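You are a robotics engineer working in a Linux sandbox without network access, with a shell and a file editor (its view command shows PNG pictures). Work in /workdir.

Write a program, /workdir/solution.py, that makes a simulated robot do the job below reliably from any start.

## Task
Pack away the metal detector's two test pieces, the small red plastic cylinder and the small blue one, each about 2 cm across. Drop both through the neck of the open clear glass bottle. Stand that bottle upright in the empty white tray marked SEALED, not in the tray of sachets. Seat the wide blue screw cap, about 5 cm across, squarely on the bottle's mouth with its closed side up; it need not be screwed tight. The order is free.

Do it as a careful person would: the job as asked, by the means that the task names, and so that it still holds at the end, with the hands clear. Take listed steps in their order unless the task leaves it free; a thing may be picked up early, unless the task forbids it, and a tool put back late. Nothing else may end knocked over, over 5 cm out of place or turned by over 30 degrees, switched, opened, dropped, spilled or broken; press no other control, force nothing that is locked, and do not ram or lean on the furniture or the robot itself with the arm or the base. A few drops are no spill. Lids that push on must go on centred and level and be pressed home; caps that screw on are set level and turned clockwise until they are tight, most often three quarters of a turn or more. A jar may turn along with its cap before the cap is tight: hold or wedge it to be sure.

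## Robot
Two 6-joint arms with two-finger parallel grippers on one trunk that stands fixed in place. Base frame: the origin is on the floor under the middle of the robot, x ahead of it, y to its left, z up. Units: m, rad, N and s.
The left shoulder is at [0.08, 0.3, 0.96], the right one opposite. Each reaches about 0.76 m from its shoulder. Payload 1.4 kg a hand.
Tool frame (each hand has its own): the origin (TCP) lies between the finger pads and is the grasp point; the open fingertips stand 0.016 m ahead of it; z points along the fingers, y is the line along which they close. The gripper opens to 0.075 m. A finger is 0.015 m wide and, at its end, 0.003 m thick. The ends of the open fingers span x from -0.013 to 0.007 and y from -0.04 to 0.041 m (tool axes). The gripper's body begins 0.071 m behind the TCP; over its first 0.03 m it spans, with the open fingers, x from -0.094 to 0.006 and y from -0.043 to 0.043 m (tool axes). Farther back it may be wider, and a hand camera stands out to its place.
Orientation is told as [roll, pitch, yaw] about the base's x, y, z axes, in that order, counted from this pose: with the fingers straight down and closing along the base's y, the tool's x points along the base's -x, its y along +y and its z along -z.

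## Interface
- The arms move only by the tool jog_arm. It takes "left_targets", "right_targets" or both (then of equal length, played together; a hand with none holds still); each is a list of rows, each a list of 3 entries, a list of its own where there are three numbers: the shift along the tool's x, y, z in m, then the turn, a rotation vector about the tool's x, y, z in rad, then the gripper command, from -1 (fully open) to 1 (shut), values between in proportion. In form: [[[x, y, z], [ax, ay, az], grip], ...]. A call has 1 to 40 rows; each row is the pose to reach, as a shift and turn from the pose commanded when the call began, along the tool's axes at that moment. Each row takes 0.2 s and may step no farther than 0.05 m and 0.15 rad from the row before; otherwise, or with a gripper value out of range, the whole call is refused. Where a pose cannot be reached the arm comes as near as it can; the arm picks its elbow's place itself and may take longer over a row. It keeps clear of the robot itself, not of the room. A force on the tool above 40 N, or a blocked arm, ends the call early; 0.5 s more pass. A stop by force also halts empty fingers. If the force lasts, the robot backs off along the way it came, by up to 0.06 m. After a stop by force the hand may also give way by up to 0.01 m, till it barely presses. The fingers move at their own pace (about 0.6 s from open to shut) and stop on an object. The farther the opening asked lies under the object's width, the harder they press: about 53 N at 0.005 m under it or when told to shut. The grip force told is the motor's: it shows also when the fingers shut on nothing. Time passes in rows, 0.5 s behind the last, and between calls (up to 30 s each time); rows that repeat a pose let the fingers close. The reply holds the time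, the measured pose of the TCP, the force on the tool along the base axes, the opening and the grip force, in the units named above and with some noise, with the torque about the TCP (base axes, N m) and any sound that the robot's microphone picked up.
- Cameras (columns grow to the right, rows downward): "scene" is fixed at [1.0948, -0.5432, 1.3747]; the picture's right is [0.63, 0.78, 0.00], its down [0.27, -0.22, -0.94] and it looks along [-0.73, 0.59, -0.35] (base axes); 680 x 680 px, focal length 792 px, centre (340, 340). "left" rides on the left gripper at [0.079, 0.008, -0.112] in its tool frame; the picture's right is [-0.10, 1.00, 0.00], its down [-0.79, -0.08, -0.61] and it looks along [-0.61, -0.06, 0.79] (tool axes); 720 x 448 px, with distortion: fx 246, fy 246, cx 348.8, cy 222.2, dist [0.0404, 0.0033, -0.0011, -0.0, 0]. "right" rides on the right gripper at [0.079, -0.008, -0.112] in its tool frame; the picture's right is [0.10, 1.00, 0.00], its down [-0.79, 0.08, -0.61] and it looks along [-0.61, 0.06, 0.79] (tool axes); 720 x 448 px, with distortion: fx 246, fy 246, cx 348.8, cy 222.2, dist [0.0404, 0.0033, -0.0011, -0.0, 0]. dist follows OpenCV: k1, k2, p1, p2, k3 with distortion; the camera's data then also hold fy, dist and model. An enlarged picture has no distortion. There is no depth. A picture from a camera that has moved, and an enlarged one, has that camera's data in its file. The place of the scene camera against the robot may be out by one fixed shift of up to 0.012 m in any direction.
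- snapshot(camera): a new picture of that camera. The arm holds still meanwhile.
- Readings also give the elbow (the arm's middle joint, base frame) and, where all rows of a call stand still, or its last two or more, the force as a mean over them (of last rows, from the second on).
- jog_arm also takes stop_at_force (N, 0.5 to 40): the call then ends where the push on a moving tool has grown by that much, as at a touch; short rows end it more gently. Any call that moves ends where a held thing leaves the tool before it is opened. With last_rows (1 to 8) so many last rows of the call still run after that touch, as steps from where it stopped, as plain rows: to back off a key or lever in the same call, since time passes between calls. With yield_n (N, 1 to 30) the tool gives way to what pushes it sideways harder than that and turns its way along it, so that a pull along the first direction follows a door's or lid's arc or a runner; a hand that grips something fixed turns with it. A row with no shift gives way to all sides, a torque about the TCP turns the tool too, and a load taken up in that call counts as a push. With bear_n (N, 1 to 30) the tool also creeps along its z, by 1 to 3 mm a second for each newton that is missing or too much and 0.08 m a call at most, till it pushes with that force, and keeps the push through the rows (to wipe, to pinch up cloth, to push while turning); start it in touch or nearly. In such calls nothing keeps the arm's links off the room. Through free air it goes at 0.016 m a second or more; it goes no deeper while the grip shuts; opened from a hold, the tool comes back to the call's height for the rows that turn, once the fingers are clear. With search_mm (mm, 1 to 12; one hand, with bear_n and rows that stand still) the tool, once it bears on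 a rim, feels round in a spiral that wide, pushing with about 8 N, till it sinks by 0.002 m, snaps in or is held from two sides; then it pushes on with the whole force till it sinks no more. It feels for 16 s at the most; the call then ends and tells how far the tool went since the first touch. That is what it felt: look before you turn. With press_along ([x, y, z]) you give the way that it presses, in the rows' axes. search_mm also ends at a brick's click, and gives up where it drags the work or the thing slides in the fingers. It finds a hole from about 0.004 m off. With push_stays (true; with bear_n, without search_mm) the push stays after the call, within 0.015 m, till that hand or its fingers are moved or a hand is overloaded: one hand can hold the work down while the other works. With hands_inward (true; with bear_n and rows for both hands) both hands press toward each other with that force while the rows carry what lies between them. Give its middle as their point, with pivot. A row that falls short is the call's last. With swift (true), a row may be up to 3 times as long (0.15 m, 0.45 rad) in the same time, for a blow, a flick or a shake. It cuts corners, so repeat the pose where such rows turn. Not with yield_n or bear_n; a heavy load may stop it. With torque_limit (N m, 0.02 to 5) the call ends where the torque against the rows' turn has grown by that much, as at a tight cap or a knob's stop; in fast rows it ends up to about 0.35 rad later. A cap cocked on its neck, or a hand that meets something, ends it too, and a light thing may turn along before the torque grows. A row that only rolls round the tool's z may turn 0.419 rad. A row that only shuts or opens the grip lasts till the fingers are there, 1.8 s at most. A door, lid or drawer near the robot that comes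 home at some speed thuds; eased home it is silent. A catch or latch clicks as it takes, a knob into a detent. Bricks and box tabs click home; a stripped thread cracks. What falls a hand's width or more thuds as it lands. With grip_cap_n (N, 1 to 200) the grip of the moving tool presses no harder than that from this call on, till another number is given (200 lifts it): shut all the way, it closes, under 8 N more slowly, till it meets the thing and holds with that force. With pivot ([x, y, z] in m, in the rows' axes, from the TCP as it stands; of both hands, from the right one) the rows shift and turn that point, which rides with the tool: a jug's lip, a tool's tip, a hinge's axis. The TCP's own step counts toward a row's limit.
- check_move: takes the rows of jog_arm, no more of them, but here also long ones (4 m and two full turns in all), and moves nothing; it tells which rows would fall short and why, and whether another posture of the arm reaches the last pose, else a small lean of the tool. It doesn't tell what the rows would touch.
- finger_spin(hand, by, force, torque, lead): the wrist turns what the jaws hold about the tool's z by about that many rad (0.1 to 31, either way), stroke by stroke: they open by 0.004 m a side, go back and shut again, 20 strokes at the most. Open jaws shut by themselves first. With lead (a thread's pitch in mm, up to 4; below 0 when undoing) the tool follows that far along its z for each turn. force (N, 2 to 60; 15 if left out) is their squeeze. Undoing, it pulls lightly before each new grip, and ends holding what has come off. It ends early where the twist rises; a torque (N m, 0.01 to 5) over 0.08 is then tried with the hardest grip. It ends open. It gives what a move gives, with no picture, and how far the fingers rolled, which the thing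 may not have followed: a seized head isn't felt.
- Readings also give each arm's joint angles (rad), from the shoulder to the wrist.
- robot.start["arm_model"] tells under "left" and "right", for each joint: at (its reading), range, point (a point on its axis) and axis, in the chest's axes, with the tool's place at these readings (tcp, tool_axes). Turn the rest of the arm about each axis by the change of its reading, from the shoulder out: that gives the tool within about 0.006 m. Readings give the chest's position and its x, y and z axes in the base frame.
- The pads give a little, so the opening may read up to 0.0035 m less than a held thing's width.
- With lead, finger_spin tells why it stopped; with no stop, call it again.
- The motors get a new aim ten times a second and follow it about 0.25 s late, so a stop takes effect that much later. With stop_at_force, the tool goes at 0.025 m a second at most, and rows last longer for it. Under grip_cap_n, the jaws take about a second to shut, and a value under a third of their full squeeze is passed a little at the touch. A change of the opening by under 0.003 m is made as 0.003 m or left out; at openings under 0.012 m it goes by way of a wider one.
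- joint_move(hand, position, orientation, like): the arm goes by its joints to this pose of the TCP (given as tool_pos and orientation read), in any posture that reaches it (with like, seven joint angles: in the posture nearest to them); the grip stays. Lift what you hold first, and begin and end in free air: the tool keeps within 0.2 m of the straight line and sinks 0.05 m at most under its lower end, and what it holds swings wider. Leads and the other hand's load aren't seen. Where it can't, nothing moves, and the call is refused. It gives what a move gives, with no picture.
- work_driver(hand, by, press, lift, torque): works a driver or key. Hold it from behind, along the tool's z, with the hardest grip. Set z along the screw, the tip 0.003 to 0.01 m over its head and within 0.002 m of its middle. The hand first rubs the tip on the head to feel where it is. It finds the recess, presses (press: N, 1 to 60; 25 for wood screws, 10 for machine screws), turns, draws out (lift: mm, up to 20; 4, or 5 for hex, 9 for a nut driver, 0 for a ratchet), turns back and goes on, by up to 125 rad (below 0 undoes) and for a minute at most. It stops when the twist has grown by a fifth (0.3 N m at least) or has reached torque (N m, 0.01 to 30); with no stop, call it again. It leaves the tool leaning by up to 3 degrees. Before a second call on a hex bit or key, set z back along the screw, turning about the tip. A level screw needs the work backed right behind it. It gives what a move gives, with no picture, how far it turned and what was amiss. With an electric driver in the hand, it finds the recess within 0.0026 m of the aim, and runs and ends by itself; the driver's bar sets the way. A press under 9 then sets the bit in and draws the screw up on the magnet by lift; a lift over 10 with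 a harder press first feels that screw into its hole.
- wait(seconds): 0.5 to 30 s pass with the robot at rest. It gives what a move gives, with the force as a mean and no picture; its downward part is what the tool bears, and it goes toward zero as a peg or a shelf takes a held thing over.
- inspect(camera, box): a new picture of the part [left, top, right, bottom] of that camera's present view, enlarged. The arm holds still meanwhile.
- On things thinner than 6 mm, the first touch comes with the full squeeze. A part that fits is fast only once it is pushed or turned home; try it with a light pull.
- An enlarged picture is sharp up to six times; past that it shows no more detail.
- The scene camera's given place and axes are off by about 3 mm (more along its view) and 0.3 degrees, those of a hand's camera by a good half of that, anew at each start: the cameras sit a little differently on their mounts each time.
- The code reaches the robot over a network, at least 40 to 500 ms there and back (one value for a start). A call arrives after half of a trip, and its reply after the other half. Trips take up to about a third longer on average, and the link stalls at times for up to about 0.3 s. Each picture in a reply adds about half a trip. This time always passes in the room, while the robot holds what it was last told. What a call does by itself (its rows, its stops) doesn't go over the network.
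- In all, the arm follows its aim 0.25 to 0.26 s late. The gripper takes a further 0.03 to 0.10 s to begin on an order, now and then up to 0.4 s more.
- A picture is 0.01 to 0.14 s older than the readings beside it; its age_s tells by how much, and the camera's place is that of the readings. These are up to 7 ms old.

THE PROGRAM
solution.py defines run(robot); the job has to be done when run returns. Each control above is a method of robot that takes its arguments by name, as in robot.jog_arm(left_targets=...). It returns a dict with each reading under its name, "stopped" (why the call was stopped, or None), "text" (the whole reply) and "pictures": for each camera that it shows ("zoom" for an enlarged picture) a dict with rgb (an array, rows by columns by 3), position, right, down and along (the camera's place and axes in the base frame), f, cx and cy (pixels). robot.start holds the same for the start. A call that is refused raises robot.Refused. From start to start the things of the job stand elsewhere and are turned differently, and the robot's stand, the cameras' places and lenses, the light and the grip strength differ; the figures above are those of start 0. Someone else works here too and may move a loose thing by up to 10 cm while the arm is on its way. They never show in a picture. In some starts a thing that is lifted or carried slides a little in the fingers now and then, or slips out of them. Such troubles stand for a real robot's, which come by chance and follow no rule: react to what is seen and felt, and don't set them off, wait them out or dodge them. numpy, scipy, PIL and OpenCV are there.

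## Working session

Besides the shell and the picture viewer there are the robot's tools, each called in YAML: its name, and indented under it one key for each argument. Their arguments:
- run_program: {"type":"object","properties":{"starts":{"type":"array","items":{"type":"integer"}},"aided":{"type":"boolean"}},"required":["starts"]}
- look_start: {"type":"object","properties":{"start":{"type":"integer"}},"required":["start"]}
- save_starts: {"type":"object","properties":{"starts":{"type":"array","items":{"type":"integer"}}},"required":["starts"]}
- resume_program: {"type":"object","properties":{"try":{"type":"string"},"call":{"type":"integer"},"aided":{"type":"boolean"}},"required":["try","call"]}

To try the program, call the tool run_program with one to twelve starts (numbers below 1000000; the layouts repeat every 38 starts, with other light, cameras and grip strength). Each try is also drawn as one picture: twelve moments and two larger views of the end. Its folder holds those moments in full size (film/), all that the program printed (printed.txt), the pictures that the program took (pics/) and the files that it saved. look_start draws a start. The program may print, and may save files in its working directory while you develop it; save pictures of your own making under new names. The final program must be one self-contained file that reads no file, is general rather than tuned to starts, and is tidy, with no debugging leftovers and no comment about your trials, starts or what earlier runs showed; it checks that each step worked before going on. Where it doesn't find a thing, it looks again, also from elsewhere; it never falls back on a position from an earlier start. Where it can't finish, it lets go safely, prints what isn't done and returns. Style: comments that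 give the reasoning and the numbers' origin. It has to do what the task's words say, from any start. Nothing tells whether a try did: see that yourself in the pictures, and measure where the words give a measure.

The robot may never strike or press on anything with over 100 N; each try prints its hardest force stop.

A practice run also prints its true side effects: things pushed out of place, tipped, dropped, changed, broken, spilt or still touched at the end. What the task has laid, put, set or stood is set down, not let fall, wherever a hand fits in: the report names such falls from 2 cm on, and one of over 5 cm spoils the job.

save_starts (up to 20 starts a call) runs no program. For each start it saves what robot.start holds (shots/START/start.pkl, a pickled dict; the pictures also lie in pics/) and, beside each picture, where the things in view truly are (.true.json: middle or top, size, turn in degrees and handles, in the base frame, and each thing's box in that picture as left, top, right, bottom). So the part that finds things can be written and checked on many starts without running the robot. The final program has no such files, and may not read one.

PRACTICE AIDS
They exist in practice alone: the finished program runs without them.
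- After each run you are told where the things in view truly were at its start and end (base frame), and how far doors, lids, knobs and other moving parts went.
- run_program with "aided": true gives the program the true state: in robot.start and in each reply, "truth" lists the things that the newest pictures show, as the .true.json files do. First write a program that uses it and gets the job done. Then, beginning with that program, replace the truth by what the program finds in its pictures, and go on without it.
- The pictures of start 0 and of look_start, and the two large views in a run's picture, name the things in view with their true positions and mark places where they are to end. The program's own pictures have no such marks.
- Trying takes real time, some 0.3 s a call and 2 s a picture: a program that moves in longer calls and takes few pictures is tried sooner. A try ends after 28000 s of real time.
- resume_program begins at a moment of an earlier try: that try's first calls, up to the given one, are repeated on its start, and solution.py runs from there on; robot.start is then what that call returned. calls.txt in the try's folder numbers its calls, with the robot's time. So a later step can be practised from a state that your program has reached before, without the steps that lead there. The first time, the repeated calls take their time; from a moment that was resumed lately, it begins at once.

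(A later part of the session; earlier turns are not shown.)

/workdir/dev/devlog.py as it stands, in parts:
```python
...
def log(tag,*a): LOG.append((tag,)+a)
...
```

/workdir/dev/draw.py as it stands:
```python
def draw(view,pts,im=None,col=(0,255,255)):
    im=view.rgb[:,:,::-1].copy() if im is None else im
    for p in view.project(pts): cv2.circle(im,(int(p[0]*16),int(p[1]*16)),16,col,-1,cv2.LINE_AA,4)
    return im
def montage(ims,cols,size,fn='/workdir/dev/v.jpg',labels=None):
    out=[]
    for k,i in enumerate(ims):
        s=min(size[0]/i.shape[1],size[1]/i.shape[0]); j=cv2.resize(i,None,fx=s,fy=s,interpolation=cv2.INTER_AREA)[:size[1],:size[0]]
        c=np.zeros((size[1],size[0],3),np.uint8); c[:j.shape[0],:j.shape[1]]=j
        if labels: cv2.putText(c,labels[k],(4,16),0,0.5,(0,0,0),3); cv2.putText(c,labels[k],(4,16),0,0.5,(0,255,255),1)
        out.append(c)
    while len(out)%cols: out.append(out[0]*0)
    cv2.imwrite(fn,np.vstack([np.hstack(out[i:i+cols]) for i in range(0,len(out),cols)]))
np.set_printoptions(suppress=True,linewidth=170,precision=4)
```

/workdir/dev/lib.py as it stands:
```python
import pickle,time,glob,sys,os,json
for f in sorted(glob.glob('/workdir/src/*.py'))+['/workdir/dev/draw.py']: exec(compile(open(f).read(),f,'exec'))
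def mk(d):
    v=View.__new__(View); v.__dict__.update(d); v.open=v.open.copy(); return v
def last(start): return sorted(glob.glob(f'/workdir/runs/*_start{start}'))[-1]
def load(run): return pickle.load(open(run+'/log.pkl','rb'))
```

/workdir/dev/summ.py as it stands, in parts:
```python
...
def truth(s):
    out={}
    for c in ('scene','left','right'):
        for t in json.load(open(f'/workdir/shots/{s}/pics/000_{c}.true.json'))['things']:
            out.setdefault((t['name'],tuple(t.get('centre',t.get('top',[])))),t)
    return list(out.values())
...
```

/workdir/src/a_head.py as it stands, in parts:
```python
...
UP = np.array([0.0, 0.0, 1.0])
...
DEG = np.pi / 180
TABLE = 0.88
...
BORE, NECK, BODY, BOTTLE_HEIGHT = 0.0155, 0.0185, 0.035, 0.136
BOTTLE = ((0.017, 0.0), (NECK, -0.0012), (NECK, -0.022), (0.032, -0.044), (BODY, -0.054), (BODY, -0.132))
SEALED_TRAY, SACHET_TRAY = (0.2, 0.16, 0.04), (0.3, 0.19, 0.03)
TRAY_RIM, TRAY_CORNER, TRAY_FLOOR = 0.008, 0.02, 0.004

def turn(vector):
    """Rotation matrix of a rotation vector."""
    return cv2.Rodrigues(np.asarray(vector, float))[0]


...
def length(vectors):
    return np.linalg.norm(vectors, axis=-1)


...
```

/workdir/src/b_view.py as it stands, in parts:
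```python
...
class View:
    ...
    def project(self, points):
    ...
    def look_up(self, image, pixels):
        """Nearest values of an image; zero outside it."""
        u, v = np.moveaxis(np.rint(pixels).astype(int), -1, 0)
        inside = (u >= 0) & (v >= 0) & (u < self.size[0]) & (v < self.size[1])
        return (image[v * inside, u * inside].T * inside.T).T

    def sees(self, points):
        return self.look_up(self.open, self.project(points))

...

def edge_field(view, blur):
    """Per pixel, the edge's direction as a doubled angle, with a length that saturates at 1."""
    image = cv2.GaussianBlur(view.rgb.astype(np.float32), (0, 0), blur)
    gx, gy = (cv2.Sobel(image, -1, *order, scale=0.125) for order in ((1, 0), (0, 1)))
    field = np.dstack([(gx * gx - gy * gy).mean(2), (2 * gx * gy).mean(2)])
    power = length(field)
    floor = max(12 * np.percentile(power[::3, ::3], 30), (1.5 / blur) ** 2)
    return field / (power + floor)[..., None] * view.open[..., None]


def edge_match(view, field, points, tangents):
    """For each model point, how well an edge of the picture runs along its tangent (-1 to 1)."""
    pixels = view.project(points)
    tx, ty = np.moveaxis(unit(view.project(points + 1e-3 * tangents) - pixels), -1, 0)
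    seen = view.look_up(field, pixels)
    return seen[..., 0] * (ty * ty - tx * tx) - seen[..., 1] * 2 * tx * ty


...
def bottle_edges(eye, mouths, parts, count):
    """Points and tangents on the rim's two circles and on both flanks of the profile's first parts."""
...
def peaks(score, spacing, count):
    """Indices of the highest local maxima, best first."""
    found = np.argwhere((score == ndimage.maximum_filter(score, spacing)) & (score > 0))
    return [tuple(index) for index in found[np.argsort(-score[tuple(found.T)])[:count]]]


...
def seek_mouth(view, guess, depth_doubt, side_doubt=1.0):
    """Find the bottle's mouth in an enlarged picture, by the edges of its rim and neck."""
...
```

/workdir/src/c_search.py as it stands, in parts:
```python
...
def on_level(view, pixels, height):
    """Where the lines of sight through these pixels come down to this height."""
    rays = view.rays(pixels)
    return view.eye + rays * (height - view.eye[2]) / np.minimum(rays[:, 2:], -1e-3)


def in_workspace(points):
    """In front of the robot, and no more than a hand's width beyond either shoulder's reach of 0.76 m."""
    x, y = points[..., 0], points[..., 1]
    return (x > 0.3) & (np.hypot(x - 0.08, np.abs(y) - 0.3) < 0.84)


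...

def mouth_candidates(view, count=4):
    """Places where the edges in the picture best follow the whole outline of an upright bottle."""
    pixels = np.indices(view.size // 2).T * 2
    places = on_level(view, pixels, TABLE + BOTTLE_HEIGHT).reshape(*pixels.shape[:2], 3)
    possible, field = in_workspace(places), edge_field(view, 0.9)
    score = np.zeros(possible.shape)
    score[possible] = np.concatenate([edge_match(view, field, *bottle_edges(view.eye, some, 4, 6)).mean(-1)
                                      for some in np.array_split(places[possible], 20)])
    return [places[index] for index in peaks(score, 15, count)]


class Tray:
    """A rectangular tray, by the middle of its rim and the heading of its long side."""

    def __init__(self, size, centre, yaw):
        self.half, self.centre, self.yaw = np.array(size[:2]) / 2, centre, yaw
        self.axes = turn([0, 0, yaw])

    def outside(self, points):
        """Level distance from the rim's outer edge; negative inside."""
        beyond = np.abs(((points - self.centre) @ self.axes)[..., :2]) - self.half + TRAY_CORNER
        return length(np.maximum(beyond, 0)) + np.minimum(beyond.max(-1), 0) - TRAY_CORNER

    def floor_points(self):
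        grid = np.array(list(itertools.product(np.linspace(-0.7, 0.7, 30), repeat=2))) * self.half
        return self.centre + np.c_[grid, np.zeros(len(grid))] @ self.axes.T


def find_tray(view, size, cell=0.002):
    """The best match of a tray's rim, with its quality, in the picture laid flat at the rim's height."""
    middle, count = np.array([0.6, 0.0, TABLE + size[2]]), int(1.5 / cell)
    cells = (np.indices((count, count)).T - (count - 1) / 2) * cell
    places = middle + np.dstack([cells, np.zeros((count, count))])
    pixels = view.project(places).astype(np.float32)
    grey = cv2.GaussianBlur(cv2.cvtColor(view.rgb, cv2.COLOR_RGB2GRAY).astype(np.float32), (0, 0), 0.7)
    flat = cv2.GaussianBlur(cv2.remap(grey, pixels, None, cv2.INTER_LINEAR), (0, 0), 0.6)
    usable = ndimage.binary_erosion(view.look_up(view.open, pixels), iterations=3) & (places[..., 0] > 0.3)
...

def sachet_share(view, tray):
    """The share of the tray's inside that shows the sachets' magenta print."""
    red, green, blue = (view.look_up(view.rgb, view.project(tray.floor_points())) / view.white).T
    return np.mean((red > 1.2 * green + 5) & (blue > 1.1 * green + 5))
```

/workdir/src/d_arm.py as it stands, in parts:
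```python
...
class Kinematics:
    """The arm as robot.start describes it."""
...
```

View /workdir/dev/v.jpg

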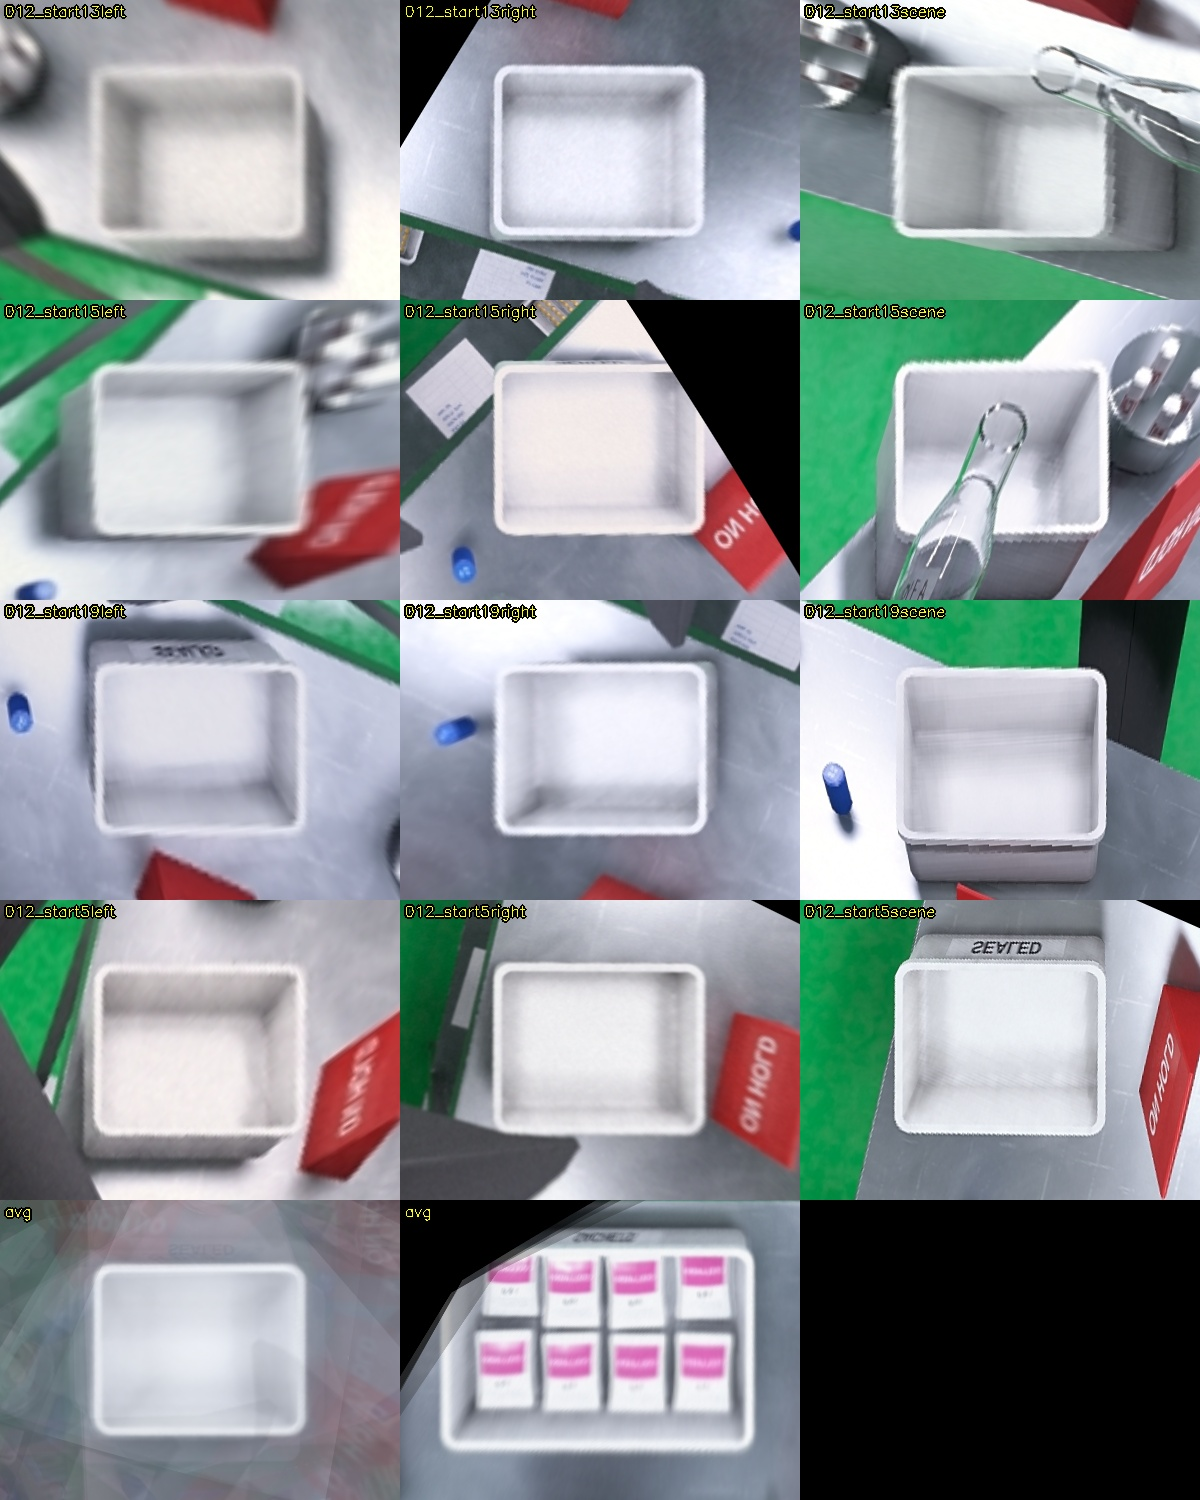

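```bash
cd /workdir && python3 - <<'E'
import re
s=open('src/a_head.py').read()
s=s.replace("(0.2, 0.16, 0.04), (0.3, 0.19, 0.03)","(0.21, 0.17, 0.04), (0.31, 0.2, 0.03)").replace("0.008, 0.02, 0.004","0.008, 0.018, 0.004")
open('src/a_head.py','w').write(s)
s=open('src/b_view.py').read()
a=s.index("def edge_field"); b=s.index("def edge_match")
open('/tmp/old_ef.py','w').write(s[a:b])
s=s[:a]+'''def edge_field(view, blur):
    """Per pixel, the edge's direction as a doubled angle, with a length that saturates at 1.

    An edge is weighed against the grain and against its surroundings, so that faint glass on the bare
    table counts for as much as sharp clutter does.
    """
    image = cv2.GaussianBlur(view.rgb.astype(np.float32), (0, 0), blur)
    gx, gy = (cv2.Sobel(image, -1, *order, scale=0.125) for order in ((1, 0), (0, 1)))
    field = cv2.GaussianBlur(np.dstack([(gx * gx - gy * gy).mean(2), (2 * gx * gy).mean(2)]), (0, 0), 0.8)
    power = length(field)
    grain = max(4 * np.percentile(power[::3, ::3], 30), 1 / max(blur, 1) ** 2)
    around = cv2.GaussianBlur(power, (0, 0), 3 + 10 * blur)
    return field / (power + grain + 0.5 * around)[..., None] * view.open[..., None]


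'''+s[b:]
open('src/b_view.py','w').write(s)
s=open('src/c_search.py').read()
a=s.index("def mouth_candidates"); b=s.index("class Tray")
s=s[:a]+'''def table_grid(height, cell):
    """A square of places that holds the workspace however it is turned: x by column, y by row."""
    count = int(1.5 / cell)
    cells = (np.indices((count, count)).T - (count - 1) / 2) * cell
    return np.dstack([cells + [0.6, 0.0], np.full((count, count), height)])


def bottle_candidates(views, count=3):
    """Places of the mouth at which all the pictures together best show the outline of an upright bottle."""
    grid, total = table_grid(TABLE + BOTTLE_HEIGHT + TRAY_FLOOR / 2, 0.004), 0
    for view in views:
        pixels = np.indices(view.size // 2).T * 2
        places = on_level(view, pixels, grid[0, 0, 2]).reshape(*pixels.shape[:2], 3)
        possible, field = in_workspace(places), edge_field(view, 0.3)
        match = np.concatenate([edge_match(view, field, *bottle_edges(view.eye, some, 4, 6))
                                for some in np.array_split(places[possible], 30)])
        # Half of the points are the rim's, half the flanks'. Both must show: plain uprights match the flanks.
        score = np.zeros(possible.shape)
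        score[possible] = np.sqrt(np.maximum(match.reshape(len(match), 2, -1).mean(2), 0).prod(1))
        score = cv2.resize(ndimage.maximum_filter(score, 3), tuple(view.size), interpolation=cv2.INTER_NEAREST)
        total = total + view.look_up(score, view.project(grid))
    return [grid[index] for index in peaks(ndimage.gaussian_filter(total, 0.7), 15, count)]


'''+s[b:]
a=s.index("def find_tray"); b=s.index("def sachet_share")
s=s[:a]+'''def find_tray(views, size, cell=0.003):
    """The best match of a tray's rim, with its quality, in the pictures laid flat at the rim's height."""
    grid, slope = table_grid(TABLE + size[2], cell), 0
    for view in views:
        pixels = view.project(grid).astype(np.float32)
        grey = cv2.GaussianBlur(cv2.cvtColor(view.rgb, cv2.COLOR_RGB2GRAY).astype(np.float32), (0, 0), 0.7)
        gradient = np.dstack(np.gradient(cv2.remap(grey, pixels, None, cv2.INTER_LINEAR))[::-1])
        usable = ndimage.binary_erosion(view.look_up(view.open, pixels), iterations=2) & (grid[..., 0] > 0.3)
        slope = slope + gradient / np.hypot(length(gradient), 2.0)[..., None] * usable[..., None] / len(views)
    count, middle, best = len(grid), grid.mean((0, 1)), (None, -1.0)
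    for yaw in np.arange(0, 90, 2) * DEG:
        warp = cv2.getRotationMatrix2D(((count - 1) / 2,) * 2, yaw / DEG, 1)
        turned = cv2.transform(cv2.warpAffine(slope.astype(np.float32), warp, (count, count)), warp[:, :2])
        rising = turned ** 3 / ((turned ** 2).sum(2, keepdims=True) + 1e-6)  # only edges square to the axis count
        for quarter, sides in enumerate((size[:2], size[1::-1])):
            scores = []
            for axis, sign in itertools.product((0, 1), (-1, 1)):
                span = int((sides[1 - axis] / 2 - TRAY_CORNER) / cell) * 2 + 1
                run = sign * cv2.blur(rising[..., axis], (span, 1) if axis else (1, span))
                outer, inner = (np.roll(run, -sign * round((sides[axis] / 2 - inset) / cell), 1 - axis)
                                for inset in (0, TRAY_RIM))
                # The white rim is lit from above: brighter than the wall inside it and, but for glare,
                # than what lies outside.
                scores.append((np.maximum(-outer, 0.5 * outer) + np.maximum(inner, -0.3 * inner)) / 2)
            score = 0.7 * np.mean(scores, 0) + 0.3 * np.min(scores, 0)
            index = np.unravel_index(score.argmax(), score.shape)
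            if score[index] > best[1]:
                centre = middle + turn([0, 0, yaw]) @ (grid[index] - middle)
                best = (Tray(size, centre, yaw + quarter * np.pi / 2), score[index])
    return best


'''+s[b:]
open('src/c_search.py','w').write(s)
E
cat > /tmp/b.py <<'E'
exec(open('/workdir/dev/lib.py').read())
D=pickle.load(open('dev/views.pkl','rb'))
for name,V,T in D:
    vs=[mk(d) for d in V.values()]; o=[]
    M=np.array([t for t in T if t['name']=='lab bottle'][0]['centre'])+0.068*UP
    t0=time.time(); o.append([int(length(c-M)*1e3) for c in bottle_candidates(vs)]); t1=time.time()
    for size in SEALED_TRAY,SACHET_TRAY:
        t=[t for t in T if t['name']=='tray' and abs(t['size'][0]-size[0])<.02][0]
        tr,q=find_tray(vs,size)
        o.append('%s %3d q%.2f %.2f'%(((tr.centre-t['centre'])[:2]*1e3).round(),(tr.yaw/DEG-t['yaw']+90)%180-90,q,max(sachet_share(v,tr) for v in vs)))
    print(name,*o,'%.1f %.1f'%(t1-t0,time.time()-t1))
E
time python3 /tmp/b.py
```

```text
011_start0 [2, 535, 358] [ 0. -2.]   0 q0.65 0.00 [0. 2.]   0 q0.44 0.15 2.2 2.6Traceback (most recent call last):
  File "/tmp/b.py", line 8, in <module>
    t=[t for t in T if t['name']=='tray' and abs(t['size'][0]-size[0])<.02][0]
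      ~~~~~~~~~~~~~~~~~~~~~~~~~~~~~~~~~~~~~~~~~~~~~~~~~~~~~~~~~~~~~~~~~~~~~^^^
IndexError: list index out of range

real	0m8.588s
user	0m9.181s
sys	0m0.349s
```

```bash
cd /workdir && cat > /tmp/b.py <<'E'
exec(open('/workdir/dev/lib.py').read())
sys.path.insert(0,'dev'); from summ import truth
D=pickle.load(open('dev/views.pkl','rb'))
for name,V,T in D:
    vs=[mk(d) for d in V.values()]; o=[]; T=T+truth(int(name.split('start')[1]))
    M=np.array([t for t in T if t['name']=='lab bottle'][0]['centre'])+0.068*UP
    t0=time.time(); o.append([int(length(c-M)*1e3) for c in bottle_candidates(vs)]); t1=time.time()
    for size in SEALED_TRAY,SACHET_TRAY:
        t=([t for t in T if t['name']=='tray' and abs(t['size'][0]-size[0])<.02]+[dict(centre=np.zeros(3),yaw=90)])[0]
        tr,q=find_tray(vs,size)
        o.append('%s %3d q%.2f %.2f'%(((tr.centre-t['centre'])[:2]*1e3).round(),(tr.yaw/DEG-t['yaw']+90)%180-90,q,max(sachet_share(v,tr) for v in vs)))
        if size==SEALED_TRAY:
          for v in vs[1:2]:
            tr,q=find_tray([v],size); o.append('(%d q%.2f)'%(length((tr.centre-t['centre'])[:2])*1e3,q))
    print(name,*o)
E
time python3 /tmp/b.py
```

```text
011_start0 [2, 535, 358] [ 0. -2.]   0 q0.65 0.00 (3 q0.84) [0. 2.]   0 q0.44 0.15
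011_start1 [3, 222, 526] [-1. -2.]   1 q0.62 0.00 (1 q0.84) [-3.  3.]   0 q0.43 0.18
011_start10 [4, 507, 560] [-1.  1.]   1 q0.60 0.00 (5 q0.80) [-1.  1.]   0 q0.54 0.21
011_start11 [2, 750, 651] [-0. -1.]   0 q0.61 0.00 (4 q0.79) [-1.  3.]   0 q0.35 0.13
011_start14 [85, 85, 596] [-0.  0.]  -1 q0.59 0.00 (3 q0.58) [-4.  1.]   0 q0.37 0.22
011_start19 [4, 120, 86] [ 3. -2.]   0 q0.61 0.00 (3 q0.71) [-3.  3.]   0 q0.39 0.17
011_start2 [2, 410, 541] [-1. -1.]   0 q0.40 0.00 (6 q0.88) [ 0. -9.]   0 q0.26 0.19
011_start4 [4, 124, 899] [-3.  2.]  -1 q0.45 0.00 (3 q0.69) [-1. -2.]   0 q0.46 0.20
011_start8 [2, 678, 603] [-2.  0.]   0 q0.54 0.00 (2 q0.76) [-1.  1.]   0 q0.41 0.20
011_start9 [4, 478, 433] [-2. -0.]   0 q0.49 0.00 (5 q0.73) [-1.  3.]   0 q0.28 0.14
012_start13 [2, 250, 163] [-2. -1.]  -1 q0.69 0.00 (2 q0.85) [0. 2.]   0 q0.25 0.16
012_start15 [2, 254, 95] [ 0. -2.]   0 q0.61 0.00 (2 q0.77) [   9. -302.]   0 q0.23 0.00
012_start17 [3, 148, 70] [-1. -3.]   1 q0.51 0.00 (5 q0.53) [0. 0.]   0 q0.29 0.22
012_start19 [4, 323, 125] [ 0. -0.]   0 q0.57 0.00 (3 q0.84) [  33. -515.] -24 q0.22 0.00
012_start2 [2, 82, 96] [-13.   3.]  -2 q0.26 0.00 (9 q0.52) [0. 3.]   0 q0.25 0.19
012_start4 [3, 178, 81] [-1. -2.]   1 q0.45 0.00 (1 q0.87) [-1. -2.]   0 q0.22 0.11
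012_start5 [2, 102, 235] [ 0. -2.]   1 q0.77 0.00 (3 q0.87) [-1. -2.]   0 q0.36 0.18
012_start8 [2, 95, 312] [-2. -3.]   0 q0.50 0.00 (2 q0.74) [ -26. -366.]   2 q0.20 0.00
real	1m47.244s
user	1m53.617s
sys	0m1.805s
```

```bash
cd /workdir && cat > /tmp/b.py <<'E'
exec(open('/workdir/dev/lib.py').read())
sys.path.insert(0,'dev'); from summ import truth
for s in(0,4):
  st=pickle.load(open(f'shots/{s}/start.pkl','rb')); m=st['arm_model']['left']
  if s==0: print(m)
  K=Kinematics(st,'left'); print((K.points-K.tcp)@K.tool, K.axes@K.tool, length(np.diff(K.points,axis=0)),K.straight)
o=[]
for s in range(20):
    for t in truth(s):
        if t['name'] in('test piece','lab bottle','cap'): c=t['centre']; o.append((t['name'][0],round(float(np.hypot(c[0]-.06,abs(c[1])-.3)),3),s))
for k in 'tlc': print(sorted(x for x in o if x[0]==k)[-6:])
print({tuple(pickle.load(open(f'shots/{s}/start.pkl','rb'))['chest position']) for s in range(20)})
E
python3 /tmp/b.py
```

```text
{'at': [0.00646, 0.13928, 0.0, 2.0663, 0.93829, 1.56451, -0.00384], 'range': [[-2.58309, 3.01942], [-1.53589, 2.05949], [0.0, 0.0], [0.03491, 3.05433], [-1.53589, 1.53589], [0.03491, 3.10669], [-2.05949, 2.05949]], 'point': [[0.06, 0.3, -0.0409], [0.08, 0.2998, 0.0], [0.08, 0.2998, 0.0], [0.1167, 0.2996, 0.2614], [0.3495, 0.2981, 0.1645], [0.3888, 0.2979, 0.0904], [0.3493, 0.2979, 0.0552]], 'axis': [[0.0, 0.0, -1.0], [0.0064, 1.0, 0.0], [0.0, 0.0, 0.0], [0.0064, 1.0, 0.0], [0.0064, 1.0, 0.0], [1.0, -0.0064, -0.0024], [0.0024, 0.0063, 1.0]], 'slides': [False, False, False, False, False, False, False], 'tcp': [0.3049, 0.2975, -0.0757], 'tool_axes': [[-0.9999, 0.0103, 0.0024], [0.0103, 0.9999, -0.0063], [-0.0024, -0.0063, -1.0]]}
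[[ 0.245  -0.0002 -0.0342]
 [ 0.2251 -0.0005 -0.0752]
 [ 0.189  -0.002  -0.3366]
 [-0.044  -0.0005 -0.2403]
 [-0.0835  0.0002 -0.1663]
 [-0.0441  0.     -0.131 ]] [[-0.0024  0.0063  1.    ]
 [ 0.0039  1.     -0.0063]
 [ 0.0039  1.     -0.0063]
 [ 0.0039  1.     -0.0063]
 [-1.      0.0039  0.    ]
 [ 0.      0.     -1.    ]] [0.0455 0.264  0.2522 0.0839 0.0529] 0.24057409205679825
[[ 0.3374 -0.0008 -0.0332]
 [ 0.3173 -0.001  -0.074 ]
 [ 0.1984 -0.0022 -0.3097]
 [-0.044  -0.0005 -0.2403]
 [-0.0835  0.0002 -0.1662]
 [-0.044   0.     -0.131 ]] [[ 0.0031  0.007   1.    ]
 [ 0.0045  1.     -0.007 ]
 [ 0.0045  1.     -0.007 ]
 [ 0.0045  1.     -0.007 ]
 [-1.      0.0045  0.    ]
 [ 0.     -0.     -1.    ]] [0.0455 0.264  0.2522 0.0839 0.053 ] 0.2405149215762783
[('t', 0.623, 3), ('t', 0.64, 13), ('t', 0.667, 12), ('t', 0.668, 4), ('t', 0.681, 16), ('t', 0.714, 19)]
[('l', 0.696, 15), ('l', 0.698, 19), ('l', 0.715, 9), ('l', 0.723, 14), ('l', 0.729, 10), ('l', 0.736, 16)]
[('c', 0.566, 15), ('c', 0.571, 19), ('c', 0.578, 13), ('c', 0.582, 14), ('c', 0.589, 16), ('c', 0.594, 12)]
{(-0.0001, -0.0, 0.9599), (0.0, -0.0001, 0.96), (0.0, 0.0002, 0.9601), (0.0001, -0.0, 0.9601), (-0.0, 0.0, 0.9599), (-0.0001, 0.0, 0.9598), (0.0002, -0.0001, 0.96), (0.0001, -0.0001, 0.9597), (0.0001, 0.0, 0.96), (0.0001, -0.0001, 0.9601), (-0.0, 0.0001, 0.96), (-0.0002, -0.0, 0.9601), (0.0001, -0.0, 0.9599), (0.0002, 0.0001, 0.96), (-0.0001, -0.0, 0.96), (0.0001, 0.0001, 0.9601), (0.0001, -0.0001, 0.9599), (-0.0001, 0.0001, 0.9599), (0.0, 0.0, 0.96)}
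```

```bash
cd /workdir && cat > /tmp/a.py <<'E'
exec(open('/workdir/dev/lib.py').read())
np.set_printoptions(precision=2)
if len(sys.argv)>1: exec(open('/tmp/old_ef.py').read())
R={}
def whole(v,c):
    P,T=bottle_edges(v.eye,c,3,20); m=edge_match(v,edge_field(v,1.0),P,T); s=v.sees(P)
    return m[:160].sum()/max(s[:160].sum(),80),m[160:].sum()/max(s[160:].sum(),60)
for r in sorted(glob.glob('runs/0*')):
    if not os.path.exists(r+'/log.pkl') or r<'runs/005': continue
    L=load(r); B=[e[3] for e in L if e[0]=='bottle']
    for e in L:
        if e[0]=='bottle' and ('012' in r or e[1]=='scene'):
            v=mk(e[2]); c,a,q=seek_mouth(v,e[3],0.02,0.02); R.setdefault('true',[]).append((q,*whole(v,c)))
        if e[0]=='cand' and length(e[3]-B[0])>0.1 and e[1]!='right':
            v=mk(e[2]); c,a,q=seek_mouth(v,e[3],0.01,0.015); R.setdefault('false',[]).append((q,*whole(v,c)))
        if e[0]=='both':
            v=mk(e[1]); c,a,q=seek_mouth(v,e[4],0.004,0.008); R.setdefault('close',[]).append((q,*whole(v,c),1e3*length(c-e[4])))
for k,x in R.items(): print(k,len(x)); print(np.percentile(x,[0,5,25,50,75,95,100],axis=0).T)
E
python3 /tmp/a.py > /tmp/o1 & python3 /tmp/a.py old > /tmp/o2; wait; cat /tmp/o1 /tmp/o2
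```

```text
close 7
[[ 0.26  0.27  0.45  0.62  0.64  0.65  0.66]
 [ 0.22  0.23  0.42  0.61  0.62  0.66  0.67]
 [ 0.16  0.2   0.36  0.48  0.66  0.7   0.71]
 [ 0.    0.    0.    0.    1.91 11.28 14.5 ]]
false 43
[[ 0.14  0.16  0.25  0.38  0.46  0.51  0.53]
 [ 0.11  0.17  0.24  0.33  0.4   0.49  0.52]
 [-0.06  0.01  0.11  0.19  0.27  0.33  0.35]]
true 34
[[0.36 0.51 0.61 0.66 0.68 0.71 0.75]
 [0.34 0.51 0.62 0.67 0.7  0.72 0.74]
 [0.3  0.45 0.52 0.6  0.65 0.68 0.72]]
close 7
[[ 0.28  0.32  0.57  0.73  0.77  0.8   0.8 ]
 [ 0.25  0.28  0.52  0.72  0.75  0.8   0.81]
 [ 0.17  0.22  0.46  0.61  0.72  0.78  0.79]
 [ 0.    0.    0.    0.02  1.91 12.49 16.22]]
false 43
[[ 0.19  0.23  0.3   0.44  0.53  0.62  0.65]
 [ 0.13  0.19  0.3   0.42  0.53  0.62  0.66]
 [-0.08  0.01  0.12  0.21  0.31  0.38  0.45]]
true 34
[[0.45 0.66 0.75 0.79 0.82 0.86 0.91]
 [0.39 0.66 0.75 0.79 0.83 0.84 0.88]
 [0.39 0.56 0.66 0.74 0.78 0.86 0.88]]
```

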